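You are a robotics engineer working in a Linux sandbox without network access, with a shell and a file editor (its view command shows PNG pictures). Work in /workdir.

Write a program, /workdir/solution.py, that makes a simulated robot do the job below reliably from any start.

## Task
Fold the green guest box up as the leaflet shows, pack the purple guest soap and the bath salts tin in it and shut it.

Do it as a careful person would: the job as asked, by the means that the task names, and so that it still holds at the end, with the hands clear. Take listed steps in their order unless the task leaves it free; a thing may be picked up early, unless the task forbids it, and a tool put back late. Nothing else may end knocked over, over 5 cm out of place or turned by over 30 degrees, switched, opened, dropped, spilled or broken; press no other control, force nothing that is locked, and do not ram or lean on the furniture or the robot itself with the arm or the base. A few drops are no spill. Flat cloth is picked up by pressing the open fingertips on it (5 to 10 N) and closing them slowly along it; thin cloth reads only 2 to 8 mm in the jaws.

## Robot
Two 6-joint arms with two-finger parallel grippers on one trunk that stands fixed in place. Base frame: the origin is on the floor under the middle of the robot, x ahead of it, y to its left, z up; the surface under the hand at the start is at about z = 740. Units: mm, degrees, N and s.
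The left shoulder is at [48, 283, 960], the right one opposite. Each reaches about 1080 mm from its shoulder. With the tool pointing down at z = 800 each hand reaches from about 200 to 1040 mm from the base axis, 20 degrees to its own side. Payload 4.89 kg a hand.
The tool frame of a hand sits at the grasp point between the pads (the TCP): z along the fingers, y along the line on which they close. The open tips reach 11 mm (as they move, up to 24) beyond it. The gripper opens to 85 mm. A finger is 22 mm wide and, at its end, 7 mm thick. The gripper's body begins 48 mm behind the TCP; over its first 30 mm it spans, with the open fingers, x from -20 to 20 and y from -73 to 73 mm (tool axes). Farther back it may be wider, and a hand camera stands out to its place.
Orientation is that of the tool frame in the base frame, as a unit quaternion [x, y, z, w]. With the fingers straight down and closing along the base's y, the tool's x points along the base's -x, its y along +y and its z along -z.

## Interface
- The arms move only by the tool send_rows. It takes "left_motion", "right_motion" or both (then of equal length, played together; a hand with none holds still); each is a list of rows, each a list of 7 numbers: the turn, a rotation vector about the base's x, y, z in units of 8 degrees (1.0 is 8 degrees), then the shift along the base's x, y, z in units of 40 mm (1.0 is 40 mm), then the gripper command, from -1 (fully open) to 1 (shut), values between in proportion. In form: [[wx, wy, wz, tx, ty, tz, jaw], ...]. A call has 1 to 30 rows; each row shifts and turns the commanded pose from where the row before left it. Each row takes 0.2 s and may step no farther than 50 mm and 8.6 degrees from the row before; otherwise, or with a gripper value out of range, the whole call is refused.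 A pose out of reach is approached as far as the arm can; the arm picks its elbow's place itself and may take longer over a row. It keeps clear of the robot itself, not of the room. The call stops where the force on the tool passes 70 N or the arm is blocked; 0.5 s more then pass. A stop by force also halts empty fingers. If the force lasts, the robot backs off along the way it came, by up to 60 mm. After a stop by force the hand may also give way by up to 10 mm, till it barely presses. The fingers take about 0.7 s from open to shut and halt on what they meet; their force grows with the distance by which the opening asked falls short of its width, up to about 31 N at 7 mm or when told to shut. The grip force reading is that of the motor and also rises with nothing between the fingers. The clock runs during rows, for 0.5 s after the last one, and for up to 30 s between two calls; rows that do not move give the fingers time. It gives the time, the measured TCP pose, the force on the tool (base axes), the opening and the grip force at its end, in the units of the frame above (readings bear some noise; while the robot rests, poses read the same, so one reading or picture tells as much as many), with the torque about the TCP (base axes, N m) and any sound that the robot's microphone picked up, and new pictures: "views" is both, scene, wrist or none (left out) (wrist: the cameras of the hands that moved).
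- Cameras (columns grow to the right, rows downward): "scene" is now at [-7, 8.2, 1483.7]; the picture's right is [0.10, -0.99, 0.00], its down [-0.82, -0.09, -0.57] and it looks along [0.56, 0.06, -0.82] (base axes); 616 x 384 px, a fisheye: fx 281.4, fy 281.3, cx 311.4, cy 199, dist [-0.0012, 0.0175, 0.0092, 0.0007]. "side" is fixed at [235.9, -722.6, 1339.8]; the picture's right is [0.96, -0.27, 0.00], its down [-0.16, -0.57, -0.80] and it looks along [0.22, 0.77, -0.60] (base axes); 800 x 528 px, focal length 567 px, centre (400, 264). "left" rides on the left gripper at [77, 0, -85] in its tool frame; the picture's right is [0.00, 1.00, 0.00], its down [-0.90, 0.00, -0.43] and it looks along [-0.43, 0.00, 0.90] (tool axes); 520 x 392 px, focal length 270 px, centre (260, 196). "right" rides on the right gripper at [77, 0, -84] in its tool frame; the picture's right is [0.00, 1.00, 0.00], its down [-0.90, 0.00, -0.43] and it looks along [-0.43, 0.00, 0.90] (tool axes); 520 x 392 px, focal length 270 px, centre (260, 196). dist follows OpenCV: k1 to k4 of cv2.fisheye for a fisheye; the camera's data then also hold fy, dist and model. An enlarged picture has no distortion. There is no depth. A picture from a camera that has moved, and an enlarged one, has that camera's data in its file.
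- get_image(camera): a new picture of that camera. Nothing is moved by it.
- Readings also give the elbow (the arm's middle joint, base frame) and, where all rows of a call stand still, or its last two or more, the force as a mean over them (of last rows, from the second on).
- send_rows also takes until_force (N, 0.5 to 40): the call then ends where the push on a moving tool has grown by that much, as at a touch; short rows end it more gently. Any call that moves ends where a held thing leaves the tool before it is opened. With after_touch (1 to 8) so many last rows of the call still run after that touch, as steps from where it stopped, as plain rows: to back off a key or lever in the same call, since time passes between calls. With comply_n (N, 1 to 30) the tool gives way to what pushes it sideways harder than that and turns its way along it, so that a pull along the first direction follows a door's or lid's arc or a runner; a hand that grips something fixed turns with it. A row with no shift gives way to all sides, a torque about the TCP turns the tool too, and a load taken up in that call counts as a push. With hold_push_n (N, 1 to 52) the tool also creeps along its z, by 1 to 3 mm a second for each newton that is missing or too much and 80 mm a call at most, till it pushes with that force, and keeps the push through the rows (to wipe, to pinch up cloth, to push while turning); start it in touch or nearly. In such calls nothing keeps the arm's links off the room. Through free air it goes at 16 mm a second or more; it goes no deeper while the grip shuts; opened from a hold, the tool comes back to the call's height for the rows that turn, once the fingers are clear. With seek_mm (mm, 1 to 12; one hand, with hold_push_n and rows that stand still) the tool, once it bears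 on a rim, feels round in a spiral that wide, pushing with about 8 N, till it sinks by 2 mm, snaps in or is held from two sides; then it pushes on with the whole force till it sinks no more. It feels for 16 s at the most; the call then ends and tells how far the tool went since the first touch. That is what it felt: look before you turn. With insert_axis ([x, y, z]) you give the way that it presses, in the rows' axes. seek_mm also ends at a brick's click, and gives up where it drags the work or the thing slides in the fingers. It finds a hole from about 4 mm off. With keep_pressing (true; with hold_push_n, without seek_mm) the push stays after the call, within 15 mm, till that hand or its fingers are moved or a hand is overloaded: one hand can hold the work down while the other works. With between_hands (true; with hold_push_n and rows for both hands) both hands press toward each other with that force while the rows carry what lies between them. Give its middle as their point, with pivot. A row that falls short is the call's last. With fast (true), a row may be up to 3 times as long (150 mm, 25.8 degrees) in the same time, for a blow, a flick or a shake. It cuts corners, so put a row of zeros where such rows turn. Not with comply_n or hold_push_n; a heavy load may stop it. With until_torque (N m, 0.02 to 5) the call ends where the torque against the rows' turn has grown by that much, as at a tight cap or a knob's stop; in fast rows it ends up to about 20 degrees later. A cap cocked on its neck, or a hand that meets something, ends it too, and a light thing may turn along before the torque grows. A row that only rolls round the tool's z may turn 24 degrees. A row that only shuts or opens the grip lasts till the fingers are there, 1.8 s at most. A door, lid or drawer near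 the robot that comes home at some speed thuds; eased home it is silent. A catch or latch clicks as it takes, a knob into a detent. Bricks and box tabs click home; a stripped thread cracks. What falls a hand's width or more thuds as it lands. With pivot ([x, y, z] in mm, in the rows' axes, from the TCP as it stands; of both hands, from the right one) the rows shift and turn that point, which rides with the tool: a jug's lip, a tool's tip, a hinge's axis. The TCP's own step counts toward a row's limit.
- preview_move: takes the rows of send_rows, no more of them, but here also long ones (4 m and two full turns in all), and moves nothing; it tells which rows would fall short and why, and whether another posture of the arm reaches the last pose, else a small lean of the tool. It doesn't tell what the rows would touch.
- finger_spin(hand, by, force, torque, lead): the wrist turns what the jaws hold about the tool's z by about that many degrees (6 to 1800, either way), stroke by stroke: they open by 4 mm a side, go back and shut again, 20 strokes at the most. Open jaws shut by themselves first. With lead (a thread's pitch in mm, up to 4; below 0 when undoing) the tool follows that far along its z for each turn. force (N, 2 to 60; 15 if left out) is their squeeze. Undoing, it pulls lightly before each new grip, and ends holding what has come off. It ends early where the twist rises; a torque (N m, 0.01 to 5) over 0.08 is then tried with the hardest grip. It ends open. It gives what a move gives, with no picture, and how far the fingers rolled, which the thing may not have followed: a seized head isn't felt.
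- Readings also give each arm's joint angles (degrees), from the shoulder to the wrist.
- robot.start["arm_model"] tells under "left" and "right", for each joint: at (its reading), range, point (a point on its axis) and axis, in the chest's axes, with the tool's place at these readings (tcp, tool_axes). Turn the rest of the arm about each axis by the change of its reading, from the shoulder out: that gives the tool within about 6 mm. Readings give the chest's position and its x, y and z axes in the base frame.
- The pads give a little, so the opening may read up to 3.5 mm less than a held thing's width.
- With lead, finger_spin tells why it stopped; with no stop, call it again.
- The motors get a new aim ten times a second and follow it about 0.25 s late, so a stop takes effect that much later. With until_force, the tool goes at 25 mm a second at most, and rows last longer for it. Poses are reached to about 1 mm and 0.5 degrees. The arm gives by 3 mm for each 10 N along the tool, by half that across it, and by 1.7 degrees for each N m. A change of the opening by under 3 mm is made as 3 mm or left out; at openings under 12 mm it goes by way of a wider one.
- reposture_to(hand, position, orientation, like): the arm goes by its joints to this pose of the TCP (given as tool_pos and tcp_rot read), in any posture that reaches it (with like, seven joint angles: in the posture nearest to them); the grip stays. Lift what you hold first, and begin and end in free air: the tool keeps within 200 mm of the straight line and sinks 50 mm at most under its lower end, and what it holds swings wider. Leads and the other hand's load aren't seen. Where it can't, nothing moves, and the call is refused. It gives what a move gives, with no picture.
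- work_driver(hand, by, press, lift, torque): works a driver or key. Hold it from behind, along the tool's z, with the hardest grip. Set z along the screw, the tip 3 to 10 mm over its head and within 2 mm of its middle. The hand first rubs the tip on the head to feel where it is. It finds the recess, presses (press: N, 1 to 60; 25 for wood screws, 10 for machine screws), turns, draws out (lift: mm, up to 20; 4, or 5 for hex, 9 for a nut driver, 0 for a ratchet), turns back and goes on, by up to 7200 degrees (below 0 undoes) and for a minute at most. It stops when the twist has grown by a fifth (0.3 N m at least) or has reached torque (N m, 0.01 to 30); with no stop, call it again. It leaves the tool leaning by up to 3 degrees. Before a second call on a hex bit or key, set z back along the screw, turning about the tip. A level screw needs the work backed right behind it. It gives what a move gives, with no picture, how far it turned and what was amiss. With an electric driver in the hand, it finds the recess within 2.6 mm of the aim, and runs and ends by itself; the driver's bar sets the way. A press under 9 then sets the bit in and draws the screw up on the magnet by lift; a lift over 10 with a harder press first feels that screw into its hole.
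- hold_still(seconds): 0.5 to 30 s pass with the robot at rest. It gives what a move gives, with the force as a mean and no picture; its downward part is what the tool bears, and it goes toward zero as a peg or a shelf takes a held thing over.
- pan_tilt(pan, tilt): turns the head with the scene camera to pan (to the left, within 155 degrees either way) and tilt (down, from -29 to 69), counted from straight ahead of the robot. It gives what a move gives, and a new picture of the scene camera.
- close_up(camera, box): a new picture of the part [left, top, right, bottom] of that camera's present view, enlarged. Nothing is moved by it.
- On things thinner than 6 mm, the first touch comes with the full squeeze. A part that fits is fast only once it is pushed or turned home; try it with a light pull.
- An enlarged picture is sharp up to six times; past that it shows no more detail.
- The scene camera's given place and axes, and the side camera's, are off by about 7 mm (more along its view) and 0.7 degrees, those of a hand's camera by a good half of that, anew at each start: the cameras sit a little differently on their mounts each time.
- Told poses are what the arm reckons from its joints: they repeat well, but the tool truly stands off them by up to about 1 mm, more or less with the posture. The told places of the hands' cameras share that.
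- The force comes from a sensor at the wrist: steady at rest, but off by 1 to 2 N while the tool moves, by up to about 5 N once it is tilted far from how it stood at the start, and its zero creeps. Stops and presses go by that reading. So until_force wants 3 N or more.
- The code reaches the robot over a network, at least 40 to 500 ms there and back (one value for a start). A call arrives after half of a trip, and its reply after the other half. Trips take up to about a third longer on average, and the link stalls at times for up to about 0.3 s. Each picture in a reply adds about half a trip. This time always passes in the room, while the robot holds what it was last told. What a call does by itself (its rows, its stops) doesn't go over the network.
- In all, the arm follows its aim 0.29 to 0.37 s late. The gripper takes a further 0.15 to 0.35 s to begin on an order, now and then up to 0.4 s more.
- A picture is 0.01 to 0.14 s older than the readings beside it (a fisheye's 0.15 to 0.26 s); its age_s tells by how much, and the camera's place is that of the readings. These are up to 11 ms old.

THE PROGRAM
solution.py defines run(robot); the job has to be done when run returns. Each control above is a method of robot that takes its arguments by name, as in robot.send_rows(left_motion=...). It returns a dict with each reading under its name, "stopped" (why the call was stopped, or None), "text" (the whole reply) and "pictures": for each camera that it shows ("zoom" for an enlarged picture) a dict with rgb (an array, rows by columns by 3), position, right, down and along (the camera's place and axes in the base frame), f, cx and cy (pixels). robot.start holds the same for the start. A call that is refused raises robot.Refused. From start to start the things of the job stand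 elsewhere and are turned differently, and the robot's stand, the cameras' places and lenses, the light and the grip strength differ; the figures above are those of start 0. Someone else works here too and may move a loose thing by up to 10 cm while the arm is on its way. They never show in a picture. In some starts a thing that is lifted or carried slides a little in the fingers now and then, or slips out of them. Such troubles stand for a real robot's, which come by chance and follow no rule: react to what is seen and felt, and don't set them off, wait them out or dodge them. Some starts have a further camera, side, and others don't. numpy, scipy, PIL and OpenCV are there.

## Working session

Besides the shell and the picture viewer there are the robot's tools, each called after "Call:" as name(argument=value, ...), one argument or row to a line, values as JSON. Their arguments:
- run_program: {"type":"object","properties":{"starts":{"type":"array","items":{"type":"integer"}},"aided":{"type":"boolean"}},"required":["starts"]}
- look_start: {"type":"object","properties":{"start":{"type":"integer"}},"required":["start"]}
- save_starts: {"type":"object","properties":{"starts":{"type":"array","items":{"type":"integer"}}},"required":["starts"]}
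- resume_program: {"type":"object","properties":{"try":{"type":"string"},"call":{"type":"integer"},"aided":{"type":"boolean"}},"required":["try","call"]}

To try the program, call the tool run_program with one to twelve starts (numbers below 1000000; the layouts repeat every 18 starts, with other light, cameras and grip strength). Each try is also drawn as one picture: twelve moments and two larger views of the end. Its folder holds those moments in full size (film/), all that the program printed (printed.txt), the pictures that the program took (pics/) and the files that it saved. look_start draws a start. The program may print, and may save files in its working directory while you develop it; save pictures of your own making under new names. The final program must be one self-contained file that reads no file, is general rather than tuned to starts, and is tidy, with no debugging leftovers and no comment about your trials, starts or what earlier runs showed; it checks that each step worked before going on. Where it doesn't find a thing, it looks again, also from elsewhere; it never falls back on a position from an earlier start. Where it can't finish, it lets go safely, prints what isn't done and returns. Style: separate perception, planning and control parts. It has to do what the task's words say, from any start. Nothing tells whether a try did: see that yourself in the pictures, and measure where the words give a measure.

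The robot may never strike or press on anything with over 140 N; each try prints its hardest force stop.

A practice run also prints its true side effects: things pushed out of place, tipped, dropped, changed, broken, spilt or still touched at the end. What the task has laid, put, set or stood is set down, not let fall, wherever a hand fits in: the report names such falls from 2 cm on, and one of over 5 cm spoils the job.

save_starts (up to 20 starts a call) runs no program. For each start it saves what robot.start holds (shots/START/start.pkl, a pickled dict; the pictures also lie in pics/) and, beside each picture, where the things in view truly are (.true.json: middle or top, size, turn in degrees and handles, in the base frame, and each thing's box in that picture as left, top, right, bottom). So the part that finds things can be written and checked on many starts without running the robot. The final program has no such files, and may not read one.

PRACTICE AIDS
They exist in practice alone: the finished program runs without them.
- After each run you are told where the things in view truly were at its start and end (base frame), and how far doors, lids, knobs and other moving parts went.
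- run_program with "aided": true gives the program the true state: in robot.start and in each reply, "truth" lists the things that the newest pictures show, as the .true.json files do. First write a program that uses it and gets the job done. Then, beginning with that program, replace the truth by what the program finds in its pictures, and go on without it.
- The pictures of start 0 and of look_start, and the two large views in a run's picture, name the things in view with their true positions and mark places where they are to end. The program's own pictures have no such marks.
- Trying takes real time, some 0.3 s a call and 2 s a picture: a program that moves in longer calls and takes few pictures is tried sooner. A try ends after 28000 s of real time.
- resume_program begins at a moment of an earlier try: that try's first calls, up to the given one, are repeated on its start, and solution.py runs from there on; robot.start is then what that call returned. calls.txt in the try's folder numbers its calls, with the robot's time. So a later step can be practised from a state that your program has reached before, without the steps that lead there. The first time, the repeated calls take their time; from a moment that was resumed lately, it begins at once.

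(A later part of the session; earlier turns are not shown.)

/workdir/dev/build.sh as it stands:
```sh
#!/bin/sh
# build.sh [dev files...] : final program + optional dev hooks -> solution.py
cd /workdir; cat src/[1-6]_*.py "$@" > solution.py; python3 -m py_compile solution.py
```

```bash
cd /workdir; cat src/5_control.py
```

```text
# ======================================================================================
# Control
# ======================================================================================

CAREFUL, BRISK, SLOW = (30, 7), (45, 8.5), (10, 2.5)


class Arms:
    """Plays paths of poses as rows, and keeps track of where each hand was last sent."""

    def __init__(self, robot):
        self.robot = robot
        self.reading = robot.start
        self.offset = {hand: np.zeros(3) for hand in HANDS}
        self.aim = {hand: self.measured(hand) for hand in HANDS}
        self.clicks = 0

    def measured(self, hand):
        reading = self.reading
        return Pose(reading[hand + '_tool_pos'] + self.offset[hand], Rotation.from_quat(reading[hand + '_tcp_rot']),
                    float(np.clip(reading[hand + '_gripper_width'], 0, 85)))

    def force(self, hand):
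        return vec(*self.reading[hand + '_contact_force'])

    def torque(self, hand):
        return vec(*self.reading[hand + '_torque'])

    def sync(self, hand):
        """Counts further rows from where the hand stands, which takes out its lasting error."""
        self.aim[hand] = self.measured(hand).opened(self.aim[hand].w)

    def picture(self, hand):
        self.sync(hand)
        picture = self.robot.get_image(camera=hand)['pictures'][hand]
        return {**picture, 'position': picture['position'] + self.offset[hand]}

    def fell_short(self, hand):
        return np.linalg.norm(self.measured(hand).p - self.aim[hand].p) > 5 + .6 * np.linalg.norm(self.force(hand))

    def rows(self, paths, pace):
        """Yields, row by row, each hand's row and the pose that it leads to."""
        last = dict(self.aim)
        for poses in zip(*paths.values()):
            legs = {hand: (pose.p - last[hand].p, (pose.R * last[hand].R.inv()).as_rotvec(degrees=True))
                    for hand, pose in zip(paths, poses)}
            count = int(np.ceil(max(max(np.linalg.norm(shift) / pace[0], np.linalg.norm(spin) / pace[1], .5)
                                    for shift, spin in legs.values()) - 1e-6))
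            for _ in range(count):
                row = {}
                for (hand, (shift, spin)), pose in zip(legs.items(), poses):
                    R = Rotation.from_rotvec(spin / count, degrees=True) * last[hand].R
                    last[hand] = Pose(last[hand].p + shift / count, R, pose.w)
                    jaw = float(np.clip(1 - pose.w / 42.5, -1, 1))
                    row[hand] = ((spin / count / 8).tolist() + (shift / count / 40).tolist() + [jaw], last[hand])
                yield row

    def play(self, paths, pace=CAREFUL, carrying=False, **options):
        """Runs paths of the base frame; returns why they were stopped, or None.

        Card that springs off the fingers stops a call as a lost load does; unless the hand is
        carrying something, the path then goes on.
        """
        rows = list(self.rows(paths, pace))
        while rows:
            batch = rows[:30]
            self.reading = self.robot.send_rows(
                **{hand + '_motion': [row[hand][0] for row in batch] for hand in paths}, **options)
            self.clicks += self.reading['text'].partition('heard:')[2].count('click')
            stopped = self.reading['stopped']
            if not stopped:
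                self.aim.update({hand: batch[-1][hand][1] for hand in paths})
                for hand in filter(self.fell_short, paths):
                    self.sync(hand)
                    return f'the {hand} arm does not reach'
                rows = rows[30:]
                continue
            aims = dict(self.aim)
            for hand in HANDS:
                self.sync(hand)
            number = re.search(r'row (\d+)', stopped)
            done = min(int(number.group(1)), len(batch)) if number else len(batch)
            self.aim.update({hand: self.aim[hand].opened(batch[done - 1][hand][1].w) for hand in paths})
            if carrying or 'held thing left' not in stopped:
                return stopped
            rest = rows[max(min(done, len(rows) - 1), 0):]
            paths = {hand: [row[hand][1] if hand in row else aims[hand] for row in rest] for hand in HANDS}
            rows = list(self.rows(paths, pace))
        return None


class Bench:
    """Both hands and their cameras at work on the box. Poses and forces are in the box's frame."""
    GAP = 6

    def __init__(self, robot):
        self.arms = Arms(robot)
        self.box = BoxState(Frame(420, -80, 0))
        self.mounts = {}
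        self.held = None
        self.load = None

    def aim(self, hand):
        return self.box.frame.pose_from_base(self.arms.aim[hand])

    def measured(self, hand):
        return self.box.frame.pose_from_base(self.arms.measured(hand))

    def force(self, hand):
        return self.box.frame.rot.inv().apply(self.arms.force(hand))

    def view(self, hand):
        return View(self.arms.picture(hand), self.mounts.get(hand))

    def play(self, hand, path, pace=CAREFUL, **options):
        return self.arms.play({hand: [self.box.frame.pose_to_base(pose) for pose in path]}, pace, **options)

    def move(self, hand, path, pace=CAREFUL, **options):
        stopped = self.play(hand, path, pace, **options)
        if stopped:
            raise Trouble(stopped)

    def way(self, hand, goal, height=CLEAR):
        """Up, across and down to the goal."""
        here = self.aim(hand)
        ends = [pose.at_height(height) for pose in (here, goal) if pose.tips[2] < height - 1]
        return ends + [goal]

    def travel(self, hand, goal, **options):
        self.move(hand, self.way(hand, goal), BRISK, **options)

    def park(self, *hands):
        for hand in hands:
            goal = self.box.frame.pose_from_base(parked(hand))
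            if np.linalg.norm(goal.p - self.aim(hand).p) > 5:
                self.travel(hand, goal)

    def press(self, hand, pose, depth, height=CLEAR):
        """Sets the fingers on the card and leans on it; the arm's give sets the force."""
        self.move(hand, self.way(hand, pose.moved(12 * Z), height), BRISK)
        free = self.force(hand)
        self.move(hand, [pose.moved(z * Z) for z in (3, -1, -depth / 2, -depth)])
        if not .8 * depth < (self.force(hand) - free)[2] < 4.5 * depth:
            raise Trouble('the hand did not come to rest on the box')

    def lift_off(self, hand, height=CLEAR):
        pose = self.aim(hand)
        pose = pose.opened(min(85, pose.w + 4))
        self.move(hand, [pose.moved(6 * Z), pose.moved(14 * Z), pose.at_height(max(height, pose.tips[2] + 28))], BRISK)

    def hold(self, hold, height=CLEAR):
        self.press(*hold, height)
        self.held = hold

    def release(self, height=CLEAR):
        if self.held:
            hand, self.held = self.held.hand, None
            self.lift_off(hand, height)

    def drag(self, hand, goal):
        """Slides the box to the frame goal under two fingertips; it turns along only if both bear on it."""
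        free = self.arms.torque(hand)
        self.press(hand, dragging(hand), 8)
        for _ in range(3):
            pose = self.aim(hand)
            uneven = (self.arms.torque(hand) - free) @ self.arms.aim[hand].R.apply(U)
            if abs(uneven) < .1:
                break
            self.move(hand, [tips_at(pose.tips, pose.R * turn(U, 1.7 * uneven), pose.w)])
        pose = self.aim(hand)
        stopped = self.arms.play({hand: [frame.pose_to_base(pose) for frame in sliding(self.box.frame, goal)]}, SLOW)
        if stopped:
            raise Trouble(stopped)
        self.box.frame = goal
        self.lift_off(hand)

    def feel_table(self, fold):
        """Touches the table beside the edge. Returns the shift that makes heights true there,
        the height that the fingers read at the table, and the force that they read off it."""
        hand = fold.hand
        self.move(hand, [fold.beside(self.GAP, 12), fold.beside(self.GAP, 5)], BRISK)
        error, free = fold.lowest(self.measured(hand)) - 5, self.force(hand)
        self.move(hand, [fold.beside(self.GAP, z - error) for z in (2, 0, -1.5, -2.5)])
        table = fold.lowest(self.measured(hand))
        return (table - error) * Z, table, free

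    def lift_edge(self, fold, skim):
        """Leans on a flat panel's edge and gets a finger under it.

        Returns the shift from the planned path to the edge as it was felt, or None if it got away.
        """
        hand, gap = fold.hand, -2
        level, table, free = self.feel_table(fold)
        path = [fold.beside(self.GAP, skim + .6)] + [fold.beside(x, skim) for x in (self.GAP, self.GAP / 2, 0, gap)]
        for _ in range(5):
            self.move(hand, [pose.moved(level) for pose in path])
            force = self.force(hand) - free
            push = force @ fold.out
            if push > max(6, 4.5 + .6 * force[2]):
                shift = level + (gap + 1.8) * fold.out
                self.move(hand, [pose.moved(shift) for pose in fold.handover(skim)])
                if (self.force(hand) - free) @ fold.out > 2:
                    return shift
                break
            if fold.lowest(self.measured(hand)) > table + 1.4:
                break
            gap -= np.clip((8 - push) / 2.5, .6, 2)
            path = [fold.beside(gap, skim)]
        self.move(hand, [self.aim(hand).moved(5 * Z), fold.beside(self.GAP, 20), fold.beside(self.GAP, CLEAR)])
        return None

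    def draw_sides(self):
        """Draws the sides upright by the back ears, and keeps the box held down by them."""
        for _ in range(3):
            self.move('right', self.way('right', drawing(72, 35)) + [drawing(72, 8)], BRISK)
            free = self.force('right')
            self.move('right', [drawing(72, 2)] + [drawing(sides, -1.5) for sides in (*range(72, 91, 3), 92)]
                      + [drawing(92, -3), drawing(92, -6), drawing(92, -6)])
            self.held = Hold('right', drawing(92, 0), 6)
            if (self.force('right') - free)[2] > 7:
                return
            self.release()
        raise Trouble('the fingers missed the back ears')

    def leave_back_ears(self):
        """Strokes the ears inward as the fingers come off them."""
        pose = self.aim('right')
        self.move('right', [pose.moved(vec(0, *step)) for step in ((3, 3), (7, 4), (11, 5))])
        self.release()

    def seat_tabs(self):
        """Pinches the rolled wall, then presses its top down with the palm; True if both tabs clicked."""
        before = self.arms.clicks
        self.move('left', [front_seat(*step, 8.8) for step in ((14, 84), (28, 74), (40, 64), (48, 58), (48, 53))])
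        self.move('left', [front_seat(48, 53, 4)] * 4)
        for palm in range(48, 28, -4):
            if self.arms.clicks >= before + 2 or self.force('left')[2] > 50:
                break
            self.move('left', [front_seat(48, palm, 4)] * 2)
        centred = front_seat(48, 52, 4).moved(-1.5 * V)
        self.move('left', [front_seat(48, 52, 4)] + [centred.opened(22)] * 3
                  + [centred.moved(12 * Z).opened(22), centred.at_height(CLEAR).opened(30)])
        return self.arms.clicks >= before + 2

    def holds(self, item):
        return abs(self.measured('left').w - item.width + .5) < 2.5

    def pick(self, item, foot, yaw):
        """Grips an item with the left hand, unless the fingers meet something on their way down."""
        pose = gripping(item, foot, yaw, 16)
        self.move('left', [pose.moved(20 * Z)], BRISK)
        if not self.play('left', [pose], until_force=8):
            self.move('left', [pose.opened(item.width - 4)] * 4)
        if not self.holds(item):
            raise Trouble(f'the {item.name} was not gripped')
        self.load = item, self.box.frame.pose_to_base(self.aim('left'))

    def carry(self, item, goal):
        for _ in range(3):
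            stopped = self.play('left', self.way('left', goal, CARRY), carrying=True)
            if not self.holds(item):
                raise Trouble(f'the {item.name} slipped from the fingers')
            if not stopped:
                return

    def set_down(self, item, foot):
        """Lowers the item until it stands, and lets go of it; False if it was lost before."""
        pose = self.aim('left')
        self.play('left', [pose.at_height(foot + 24)], carrying=True)
        self.play('left', [pose.at_height(foot - 3)], carrying=True, until_force=5)
        stood, self.load = self.holds(item), None
        pose = self.aim('left').opened(item.width + 6)
        self.play('left', [pose] * 3 + [pose.moved(20 * Z), pose.at_height(CLEAR)])
        return stood

    def put_back(self):
        """Returns an item that is still in the fingers to where it was taken from."""
        if self.load and self.holds(self.load[0]):
            item, origin = self.load[0], self.box.frame.pose_from_base(self.load[1])
            self.play('left', self.way('left', origin.at_height(CLEAR)), carrying=True)
            self.set_down(item, origin.tips[2])
        self.load = None
```

```bash
cd /workdir; cat src/6_job.py
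```

```text
# ======================================================================================
# The job
# ======================================================================================

ANY_ANGLE = range(0, 112, 3)
REAR = {'back wall': range(0, 91, 6), 'lid': range(0, 91, 6)}


class Job:
    """The steps of the leaflet and the packing, each with its check."""

    def __init__(self, robot):
        self.robot = robot
        self.bench = Bench(robot)
        self.box = self.bench.box
        self.tray = self.placer = None

    def survey(self):
        """Finds the blank and what stands round it, and calibrates the hands' cameras on it."""
        bench, box = self.bench, self.box
        bench.park(*HANDS)
        for pan in (0, -20, 20):
            view = View(self.robot.pan_tilt(pan=pan, tilt=57)['pictures']['scene'])
            rough = rough_frame(view, box, 300, range(-180, 180, 4))
            if rough:
                break
        else:
            raise Trouble('the flat box was not found')
        seen = fit_box([view], rough, {})
        box.frame = rough = seen.frame if seen else rough
        found = [find_tray(view), find_leaflet(view, rough)]
        self.calibrate('right')
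        error = box.frame.place - rough.place
        error = error * (1, 1, 0) * (np.linalg.norm(error[:2]) < 25)
        found = [each and each._replace(frame=Frame(*each.frame.place + error)) for each in found]
        self.tray = found[0]
        self.placer = Placer([each for each in found if each], box.frame)
        bench.park('right')
        origin = box.frame.origin
        self.calibrate('left')
        if np.linalg.norm(origin - box.frame.origin) < 4:
            bench.arms.offset['left'] = origin - box.frame.origin

    def calibrate(self, hand):
        bench, box = self.bench, self.box
        views = []
        for pose in overviews(hand):
            bench.travel(hand, pose)
            views.append(bench.view(hand))
        start = rough_frame(views[0], box, 132, range(-32, 33, 4))
        seen = start and fit_box(views, start, {}, calibrate=True)
        if not seen:
            raise Trouble(f'the {hand} camera did not find the flat box')
        box.frame, bench.mounts[hand] = seen.frame, seen.mount

    def glance(self, hand):
        """Corrects the box's place from where the hand is; returns the view and whether it could."""
        view = self.bench.view(hand)
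        seen = locate_box(view, self.box, bool(self.bench.held))
        if seen:
            self.box.frame = seen.frame
        return view, bool(seen)

    def find_box(self, hand):
        if self.glance(hand)[1]:
            return
        self.bench.park(other(hand))
        for pose in overviews(hand):
            self.bench.travel(hand, pose.opened(self.bench.aim(hand).w))
            if self.glance(hand)[1]:
                return
        raise Trouble('the box was not found')

    def measure(self, hand, ranges, good=lambda angles: True):
        """Reads the angles of worked creases; looks again from elsewhere unless they are plain and good."""
        bench, box = self.bench, self.box
        here = bench.aim(hand)
        camera = here.R.apply(U)
        for shift in (0 * Z, 20 * Z + 45 * camera, 35 * Z + 50 * OWN_SIDE[hand], 45 * Z + 70 * camera):
            if shift.any():
                bench.travel(hand, here.moved(shift))
            found = crease_angles(self.glance(hand)[0], box, ranges)
            if found:
                box.angles.update(found)
                box.unsure -= set(found)
                if good(box.angles):
                    return
        raise Trouble(f'the {" and the ".join(ranges)} did not stay as folded')

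    def make_room(self, step):
        """Slides the box to where the hands can do the step, if they cannot where it lies."""
        bench, hand = self.bench, HOLDS[step].hand
        steps = list(HOLDS)[list(HOLDS).index(step):]
        for _ in range(4):
            goal = self.placer.better_place(self.box, steps)
            if not goal:
                return
            bench.release()
            bench.park(other(hand))
            bench.travel(hand, dragging(hand).at_height(CLEAR))
            self.find_box(hand)
            bench.drag(hand, goal)
            self.find_box(hand)

    def hold_for(self, step):
        bench, hold = self.bench, HOLDS[step]
        if bench.held is hold:
            return
        if bench.held and bench.held.hand == hold.hand and abs(bench.held.pose.p - hold.pose.p)[1] < 20:
            bench.release(20)
            bench.hold(hold, 20)
            return
        bench.release()
        bench.park(other(hold.hand))
        bench.travel(hold.hand, hold.pose.at_height(max(CLEAR, hold.pose.tips[2] + 70)))
        self.find_box(hold.hand)
        bench.hold(hold)

    def lift_edge(self, name):
        """Gets the fingers behind a panel's edge; returns its angle then and the shift of the path."""
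        bench, fold, angle = self.bench, FOLDS[name], self.box.angles.get(name, 0)
        self.box.unsure.add(name)
        if angle > 12:
            bench.travel(fold.hand, fold.behind(angle))
            return min(angle, 80) - 8, 0 * Z
        for skim in (.3, 0, .5, -.3, .2, .6):
            self.glance(fold.hand)
            shift = bench.lift_edge(fold, skim)
            if shift is not None:
                return 35, shift
        raise Trouble(f'the edge of the {name} could not be lifted')

    def fold_edge(self, name):
        bench, box, fold = self.bench, self.box, FOLDS[name]
        self.make_room(name)
        self.hold_for(name)
        bench.travel(fold.hand, fold.beside(bench.GAP, CLEAR))
        if name in box.unsure:
            self.measure(fold.hand, {name: ANY_ANGLE})
        if box.angles.get(name, 0) < fold.least:
            angle, shift = self.lift_edge(name)
            bench.move(fold.hand, [pose.moved(shift) for pose in fold.sweep(angle) + fold.retreat()])
            box.angles[name] = fold.rest
            self.measure(fold.hand, {name: ANY_ANGLE}, lambda angles: angles[name] >= fold.least)

    def fold_ear(self, name):
        bench, hand = self.bench, other(HOLDS[name].hand)
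        rest, least = (92, 85) if 'back' in name else (84, 74)
        self.make_room(name)
        self.hold_for(name)
        path = ear_path(name)
        bench.travel(hand, path[0].at_height(CLEAR))
        self.glance(hand)
        self.box.unsure.add(name)
        bench.move(hand, path)
        self.box.angles[name] = rest
        self.measure(hand, {name: ANY_ANGLE}, lambda angles: angles[name] > least)

    def roll_front_wall(self):
        bench, box = self.bench, self.box
        front = {'front wall': range(0, 49, 4), 'inner wall': range(18, 91, 5)}
        if box.unsure or box.angles.get('front wall', 0) < 18:
            self.hold_for('inner wall')
            bench.travel('left', tips_at((0, 90, 140), pointing(V), 36))
            if box.unsure:
                self.measure('left', front)
            path = front_raise(box.angles.get('front wall', 0), box.angles['inner wall'])
            bench.travel('left', path[0].at_height(CLEAR))
            self.glance('left')
            box.unsure.update(front)
            bench.move('left', path)
            box.angles['front wall'] = 35
        bench.travel('left', tips_at((0, 200, CLEAR + 10), pointing(-U)))
        bench.release()
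        bench.travel('right', drawing(72, CLEAR - 50))
        self.measure('right', front, lambda angles: angles['front wall'] > 18)
        bench.draw_sides()
        box.unsure.update(front)
        path = front_roll(box.angles['front wall'], box.angles['inner wall'])
        bench.travel('left', path[0])
        bench.move('left', path)
        if not bench.seat_tabs():
            raise Trouble('the tabs did not click into their slots')
        box.angles.update(LOCKED)
        box.unsure.clear()
        bench.leave_back_ears()
        bench.park('right')
        bench.travel('left', dragging('left').at_height(CLEAR))
        self.find_box('left')

    def measure_rear(self, good=lambda angles: True):
        self.bench.travel('right', tips_at((10, -110, 220), pointing(-U), 40))
        self.measure('right', REAR, good)

    def crease_back_wall(self):
        """Breaks the back wall's crease while the empty box can still be held by its base."""
        bench, box = self.bench, self.box
        if box.unsure:
            self.measure_rear()
        self.make_room('lid')
        self.hold_for('back wall')
        path = LID_PATH.swing(*(box.angles.get(name, 0) for name in (*REAR, 'flap')))
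        bench.travel('right', path[0].backed(55))
        self.glance('right')
        box.unsure.update(REAR)
        bench.move('right', path)
        box.angles.update({'back wall': 32, 'flap': box.angles['flap'] - 4})
        self.measure_rear(lambda angles: angles['back wall'] > max(16, angles['lid']))

    def spot(self, item, near, radius):
        """The foot and the turn of an item that stands about at near, as the left camera sees it from here."""
        frame = self.box.frame
        found = find_item(self.bench.view('left'), item, frame.to_base(near), near[2], radius)
        if found:
            yaw = (found.place[2] - frame.place[2] + 90) % 180 - 90
            return frame.from_base(found.origin) + near[2] * Z, yaw * (item is SOAP)
        return None

    def on_floor(self, point):
        """The point of the tray, the base or the table under a point."""
        point = point * (1, 1, 0)
        if self.tray and self.tray.gap(self.box.frame.to_base(point)) < -8:
            return point + TRAY_FLOOR * Z
        return point + CARD * Z * (abs(point[0]) < 81 and -233 < point[1] < 62)

    def search(self, item):
        """Looks for an item on the tray, then in the box and on the table round both."""
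        tray = self.box.frame.from_base(self.tray.frame.origin) if self.tray else 300 * V
        for centre in (tray, 0 * V, tray / 2, tray + 100 * V, tray - 100 * U, tray + 70 * U):
            self.bench.travel('left', tips_at(centre + (20, 0, 170), pointing(-U), 85))
            found = self.spot(item, self.on_floor(centre), 190)
            if found:
                return found
        raise Trouble(f'the {item.name} was not found')

    def fetch(self, item):
        """Hovers over the item until it is seen to lie still under the hand, and grips it."""
        foot, yaw = self.search(item)
        for _ in range(5):
            before = self.on_floor(foot)
            self.bench.travel('left', gripping(item, before, yaw, 30).at_height(85))
            foot, yaw = self.spot(item, before, 120) or self.search(item)
            if np.linalg.norm(foot - before) < 8:
                break
        self.bench.pick(item, self.on_floor(foot), yaw)

    def pack(self, item):
        bench, berth = self.bench, BERTHS[item]
        bench.release()
        bench.park('right')
        self.fetch(item)
        goal = gripping(item, berth, 0, -4)
        bench.carry(item, goal.at_height(CARRY))
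        self.find_box('left')
        hanging = bench.aim('left').tips - (goal.tips - berth)
        foot, _ = self.spot(item, hanging, 25) or (hanging, 0)
        bench.carry(item, goal.at_height(CARRY).moved((hanging - foot) * U))
        if not bench.set_down(item, goal.tips[2]):
            raise Trouble(f'the {item.name} slipped from the fingers')
        self.find_box('left')
        found = self.spot(item, berth, 60)
        if not found or np.linalg.norm((found[0] - berth) * (1, .3, 0)) > 5 or abs(found[1]) > 12:
            raise Trouble(f'the {item.name} does not lie in its place')

    def shut_lid(self):
        bench, box, path = self.bench, self.box, LID_PATH
        if box.unsure:
            self.measure_rear()
        self.hold_for('lid')
        push, tuck = path.wings_in(box.angles['back wall'], box.angles['lid']), path.flap_in()
        bench.move('right', bench.way('right', push[0], 220), BRISK)
        self.glance('right')
        box.unsure.update(REAR)
        bench.move('right', push[:2])
        free = bench.force('right')
        for what, part in (('wings', push[2:]), ('flap', tuck[:-3]), ('flap', tuck[-3:])):
            bench.move('right', part)
            if np.linalg.norm(bench.force('right') - free) > 12:
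                raise Trouble(f'the {what} did not go in')
        bench.move('right', path.down())
        bench.move('right', [bench.aim('right').moved(z * Z) for z in (3, 10, 30, 80)])
        box.angles.update(SHUT)
        bench.release()
        bench.park('left')
        bench.travel('right', tips_at((15, 0, 140), pointing(-U, 22, -U), 85))
        self.measure('right', {'lid': range(20, 97, 2)}, lambda angles: angles['lid'] > 84)

    def steps(self):
        return ([('finding the flat box', self.survey)]
                + [(f'folding the {name} up', partial(self.fold_edge, name)) for name in ('near side', 'far side')]
                + [(f'folding the {name} in', partial(self.fold_ear, name)) for name in EARS]
                + [('lifting the inner wall', partial(self.fold_edge, 'inner wall')),
                   ('locking the front wall', self.roll_front_wall)]
                + [(f'folding the {name} up', partial(self.fold_edge, name))
                   for name in ('near wing', 'far wing', 'flap')]
                + [('creasing the back wall', self.crease_back_wall)]
                + [(f'packing the {item.name}', partial(self.pack, item)) for item in BERTHS]
                + [('shutting the lid', self.shut_lid)])

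    def let_go(self):
        """The working hand first, so that the box is held until nothing pushes it."""
        bench = self.bench
        holder = bench.held.hand if bench.held else 'left'
        bench.held = None
        bench.put_back()
        for hand in (other(holder), holder):
            pose = bench.aim(hand)
            if pose.tips[2] < 200:
                pose = pose.opened(min(85, pose.w + 14))
                bench.play(hand, [pose.moved(3 * Z)] * 3 + [pose.moved(15 * Z), pose.at_height(200)])
            bench.play(hand, [self.box.frame.pose_from_base(parked(hand))], BRISK)

    def attempt(self, action, tries=3):
        """Runs a step, again from free hands if need be; returns its last trouble, or None."""
        for _ in range(tries):
            try:
                action()
                return None
            except (Trouble, self.robot.Refused) as trouble:
                last = trouble
                self.let_go()
        return last


def run(robot):
    job = Job(robot)
    steps = job.steps()
    for index, (name, action) in enumerate(steps):
        trouble = job.attempt(action)
        if trouble:
            print(f'Gave up {name}: {trouble}. Not done: ' + ', '.join(name for name, _ in steps[index:]) + '.')
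            return
    job.bench.park(*HANDS)
    print('The box is folded, packed and shut.')
```

```bash
cd /workdir; ls runs | tail -12; cat dev/e20.py; cat dev/resume.py; cut -c1-210 runs/036*/log.txt | head -90
```

```text
031_start8
032_start3
033_start10
033_start14
033_start2
033_start6
034_start3
035_start3
035_start6
035_start7
035_start8
036_start8

class Done(BaseException): pass
def snap(bench, tag):
    for cam in ('scene', 'left', 'right', 'side'):
        try: bench.arms.robot.get_image(camera=cam)
        except Exception as e: continue
        log('   SNAP', tag, cam, short(true_angles('seen')))
def seat_tabs(self):
    snap(self, 'rolled'); raise Done()
Bench.seat_tabs = seat_tabs
_run3 = run
def run(robot):
    try: _run3(robot)
    except Done: pass
"""resume.py RUN CALL [extra hooks] : builds solution.py to go on from the step that began after that call"""
import sys,pickle,base64,subprocess
run,n=sys.argv[1],int(sys.argv[2]); f=open(f'/workdir/runs/{run}/states.pkl','rb'); S=[]
while True:
    try: S.append(pickle.load(f))
    except EOFError: break
import os
st=[s for s in S if s['n']==n][-1]; st['step']=os.environ.get('STEP',st['step']); print(st['step'],{k:round(float(v)) for k,v in st['angles'].items()},st['unsure'],st['held'])
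open('/tmp/resume_hook.py','w').write(f'''
import base64
ST = pickle.loads(base64.b64decode({base64.b64encode(pickle.dumps(st))!r}))
_init, _steps, _arms = Job.__init__, Job.steps, Arms.__init__
def arms_init(self, robot):
    if 'left_tool_pos' not in robot.start: robot.start = robot.hold_still(seconds=.5)
    _arms(self, robot)
def init(self, robot):
    DEV['bench'] = None; DEV['n'] = ST['n']; _init(self, robot); b = self.bench; DEV['bench'] = b
    self.box.frame = Frame(*ST['place']); self.box.angles.update(ST['angles']); self.box.unsure.update(ST['unsure'])
    b.arms.offset = ST['offset']; b.mounts = ST['mounts']; b.arms.clicks = ST['clicks']
    b.arms.aim = {{h: Pose(p, Rotation.from_quat(q), w) for h, (p, q, w) in ST['aim'].items()}}
    b.held = HOLDS[ST['held'][0]] if ST['held'] else None
    obstacles = [Obstacle(Frame(*o[0]), *o[1:]) for o in ST['obstacles']]
    self.placer = Placer(obstacles, self.box.frame); self.placer.home, self.placer.near_limit = ST['placer']
    self.tray = ([o for o in obstacles if o.height == 30] or [None])[0]
def steps(self):
    all_ = _steps(self); names = [getattr(a, 'func', a).__name__ + ' ' + ' '.join(getattr(x, 'name', x) for x in getattr(a, 'args', [])) for _, a in all_]
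    return all_[names.index(ST['step']):][:globals().get('NSTEPS', 99)]
_run2 = run
def run(robot):
    if robot.start.get('clock', 9) > 1: Job.__init__, Job.steps, Arms.__init__ = init, steps, arms_init
    _run2(robot)
''')
subprocess.run(['/workdir/dev/build.sh','dev/hook.py','/tmp/resume_hook.py',*sys.argv[3:]])
#96 == roll_front_wall  t0
  #97 roll_front_wall t183 L(0.0 89.9 139.9) e(0.0 -0.2 -0.1) F(0 0 -0) w36.5 
  #98 roll_front_wall t186 L(0.5 167.8 99.9) e(0.6 -1.2 -0.1) F(1 -0 0) w36.5 
#99 LOC err(0.2 -0.9 -0.1) truemoved(-0.3 0.1 0.4) FBE=92 FFE=83 FS=70 IW=26 NBE=92 NFE=83 NS=70 0.2s
  #101 roll_front_wall t196 L(-0.1 137.9 106.4) e(-0.1 0.6 0.2) F(1 0 -1) w35.5 
  #102 roll_front_wall t198 L(-0.3 200.1 109.9) e(-0.3 0.2 -0.1) F(-0 -0 -0) w0.0 
  #103 lift_off t200 R(-1.6 -1.0 100.6) e(0.8 0.0 0.6) F(1 -1 1) w26.8 
  #104 roll_front_wall t202 R(0.4 -58.0 111.3) e(0.4 1.0 0.7) F(0 -0 1) w84.8 
#105 LOC err(0.2 -0.3 0.2) truemoved(-0.1 0.9 0.1) FBE=92 FFE=83 FS=70 FW=32 IW=26 NBE=92 NFE=83 NS=70 0.3s
#105 RANGE front wall 35 true 32.2 inner wall 19 true 25.7 7.5s
  #106 draw_sides t211 R(0 -59.6 68.7) e(0 -0.7 0.1) F(0 -1 1) w84.8  | FBE=92 FFE=83 FS=70 FW=32 IW=26 NBE=92 NFE=83 NS=70 (-0.2 0.3 -0.2)
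  #108 draw_sides t229 R(1.3 -59.7 44.3) e(1.3 -0.7 4.8) F(-0 -0 15) w50.5  | FBE=92 FFE=85 FS=92 IW=26 NBE=93 NFE=85 NS=92 (0.1 0.2 -0.2)
  #110 roll_front_wall t230 L(-0.2 172.2 43.9) e(-0.2 0.9 0.3) F(0 0 0) w0.0 
  #111 roll_front_wall t234 L(0.1 57.4 23.4) e(0.1 0.6 0.1) F(-0 0 0) w12.0 
   SNAP rolled scene FBE=92 FFE=85 FS=92 IW=26 NBE=93 NFE=85 NS=92
   SNAP rolled left FBE=92 FFE=85 FS=92 IW=26 NBE=93 NFE=85 NS=92
   SNAP rolled right FBE=92 FFE=85 FS=92 IW=26 NBE=93 NFE=85 NS=92
   SNAP rolled side FBE=92 FFE=85 FS=92 IW=26 NBE=93 NFE=85 NS=92
```

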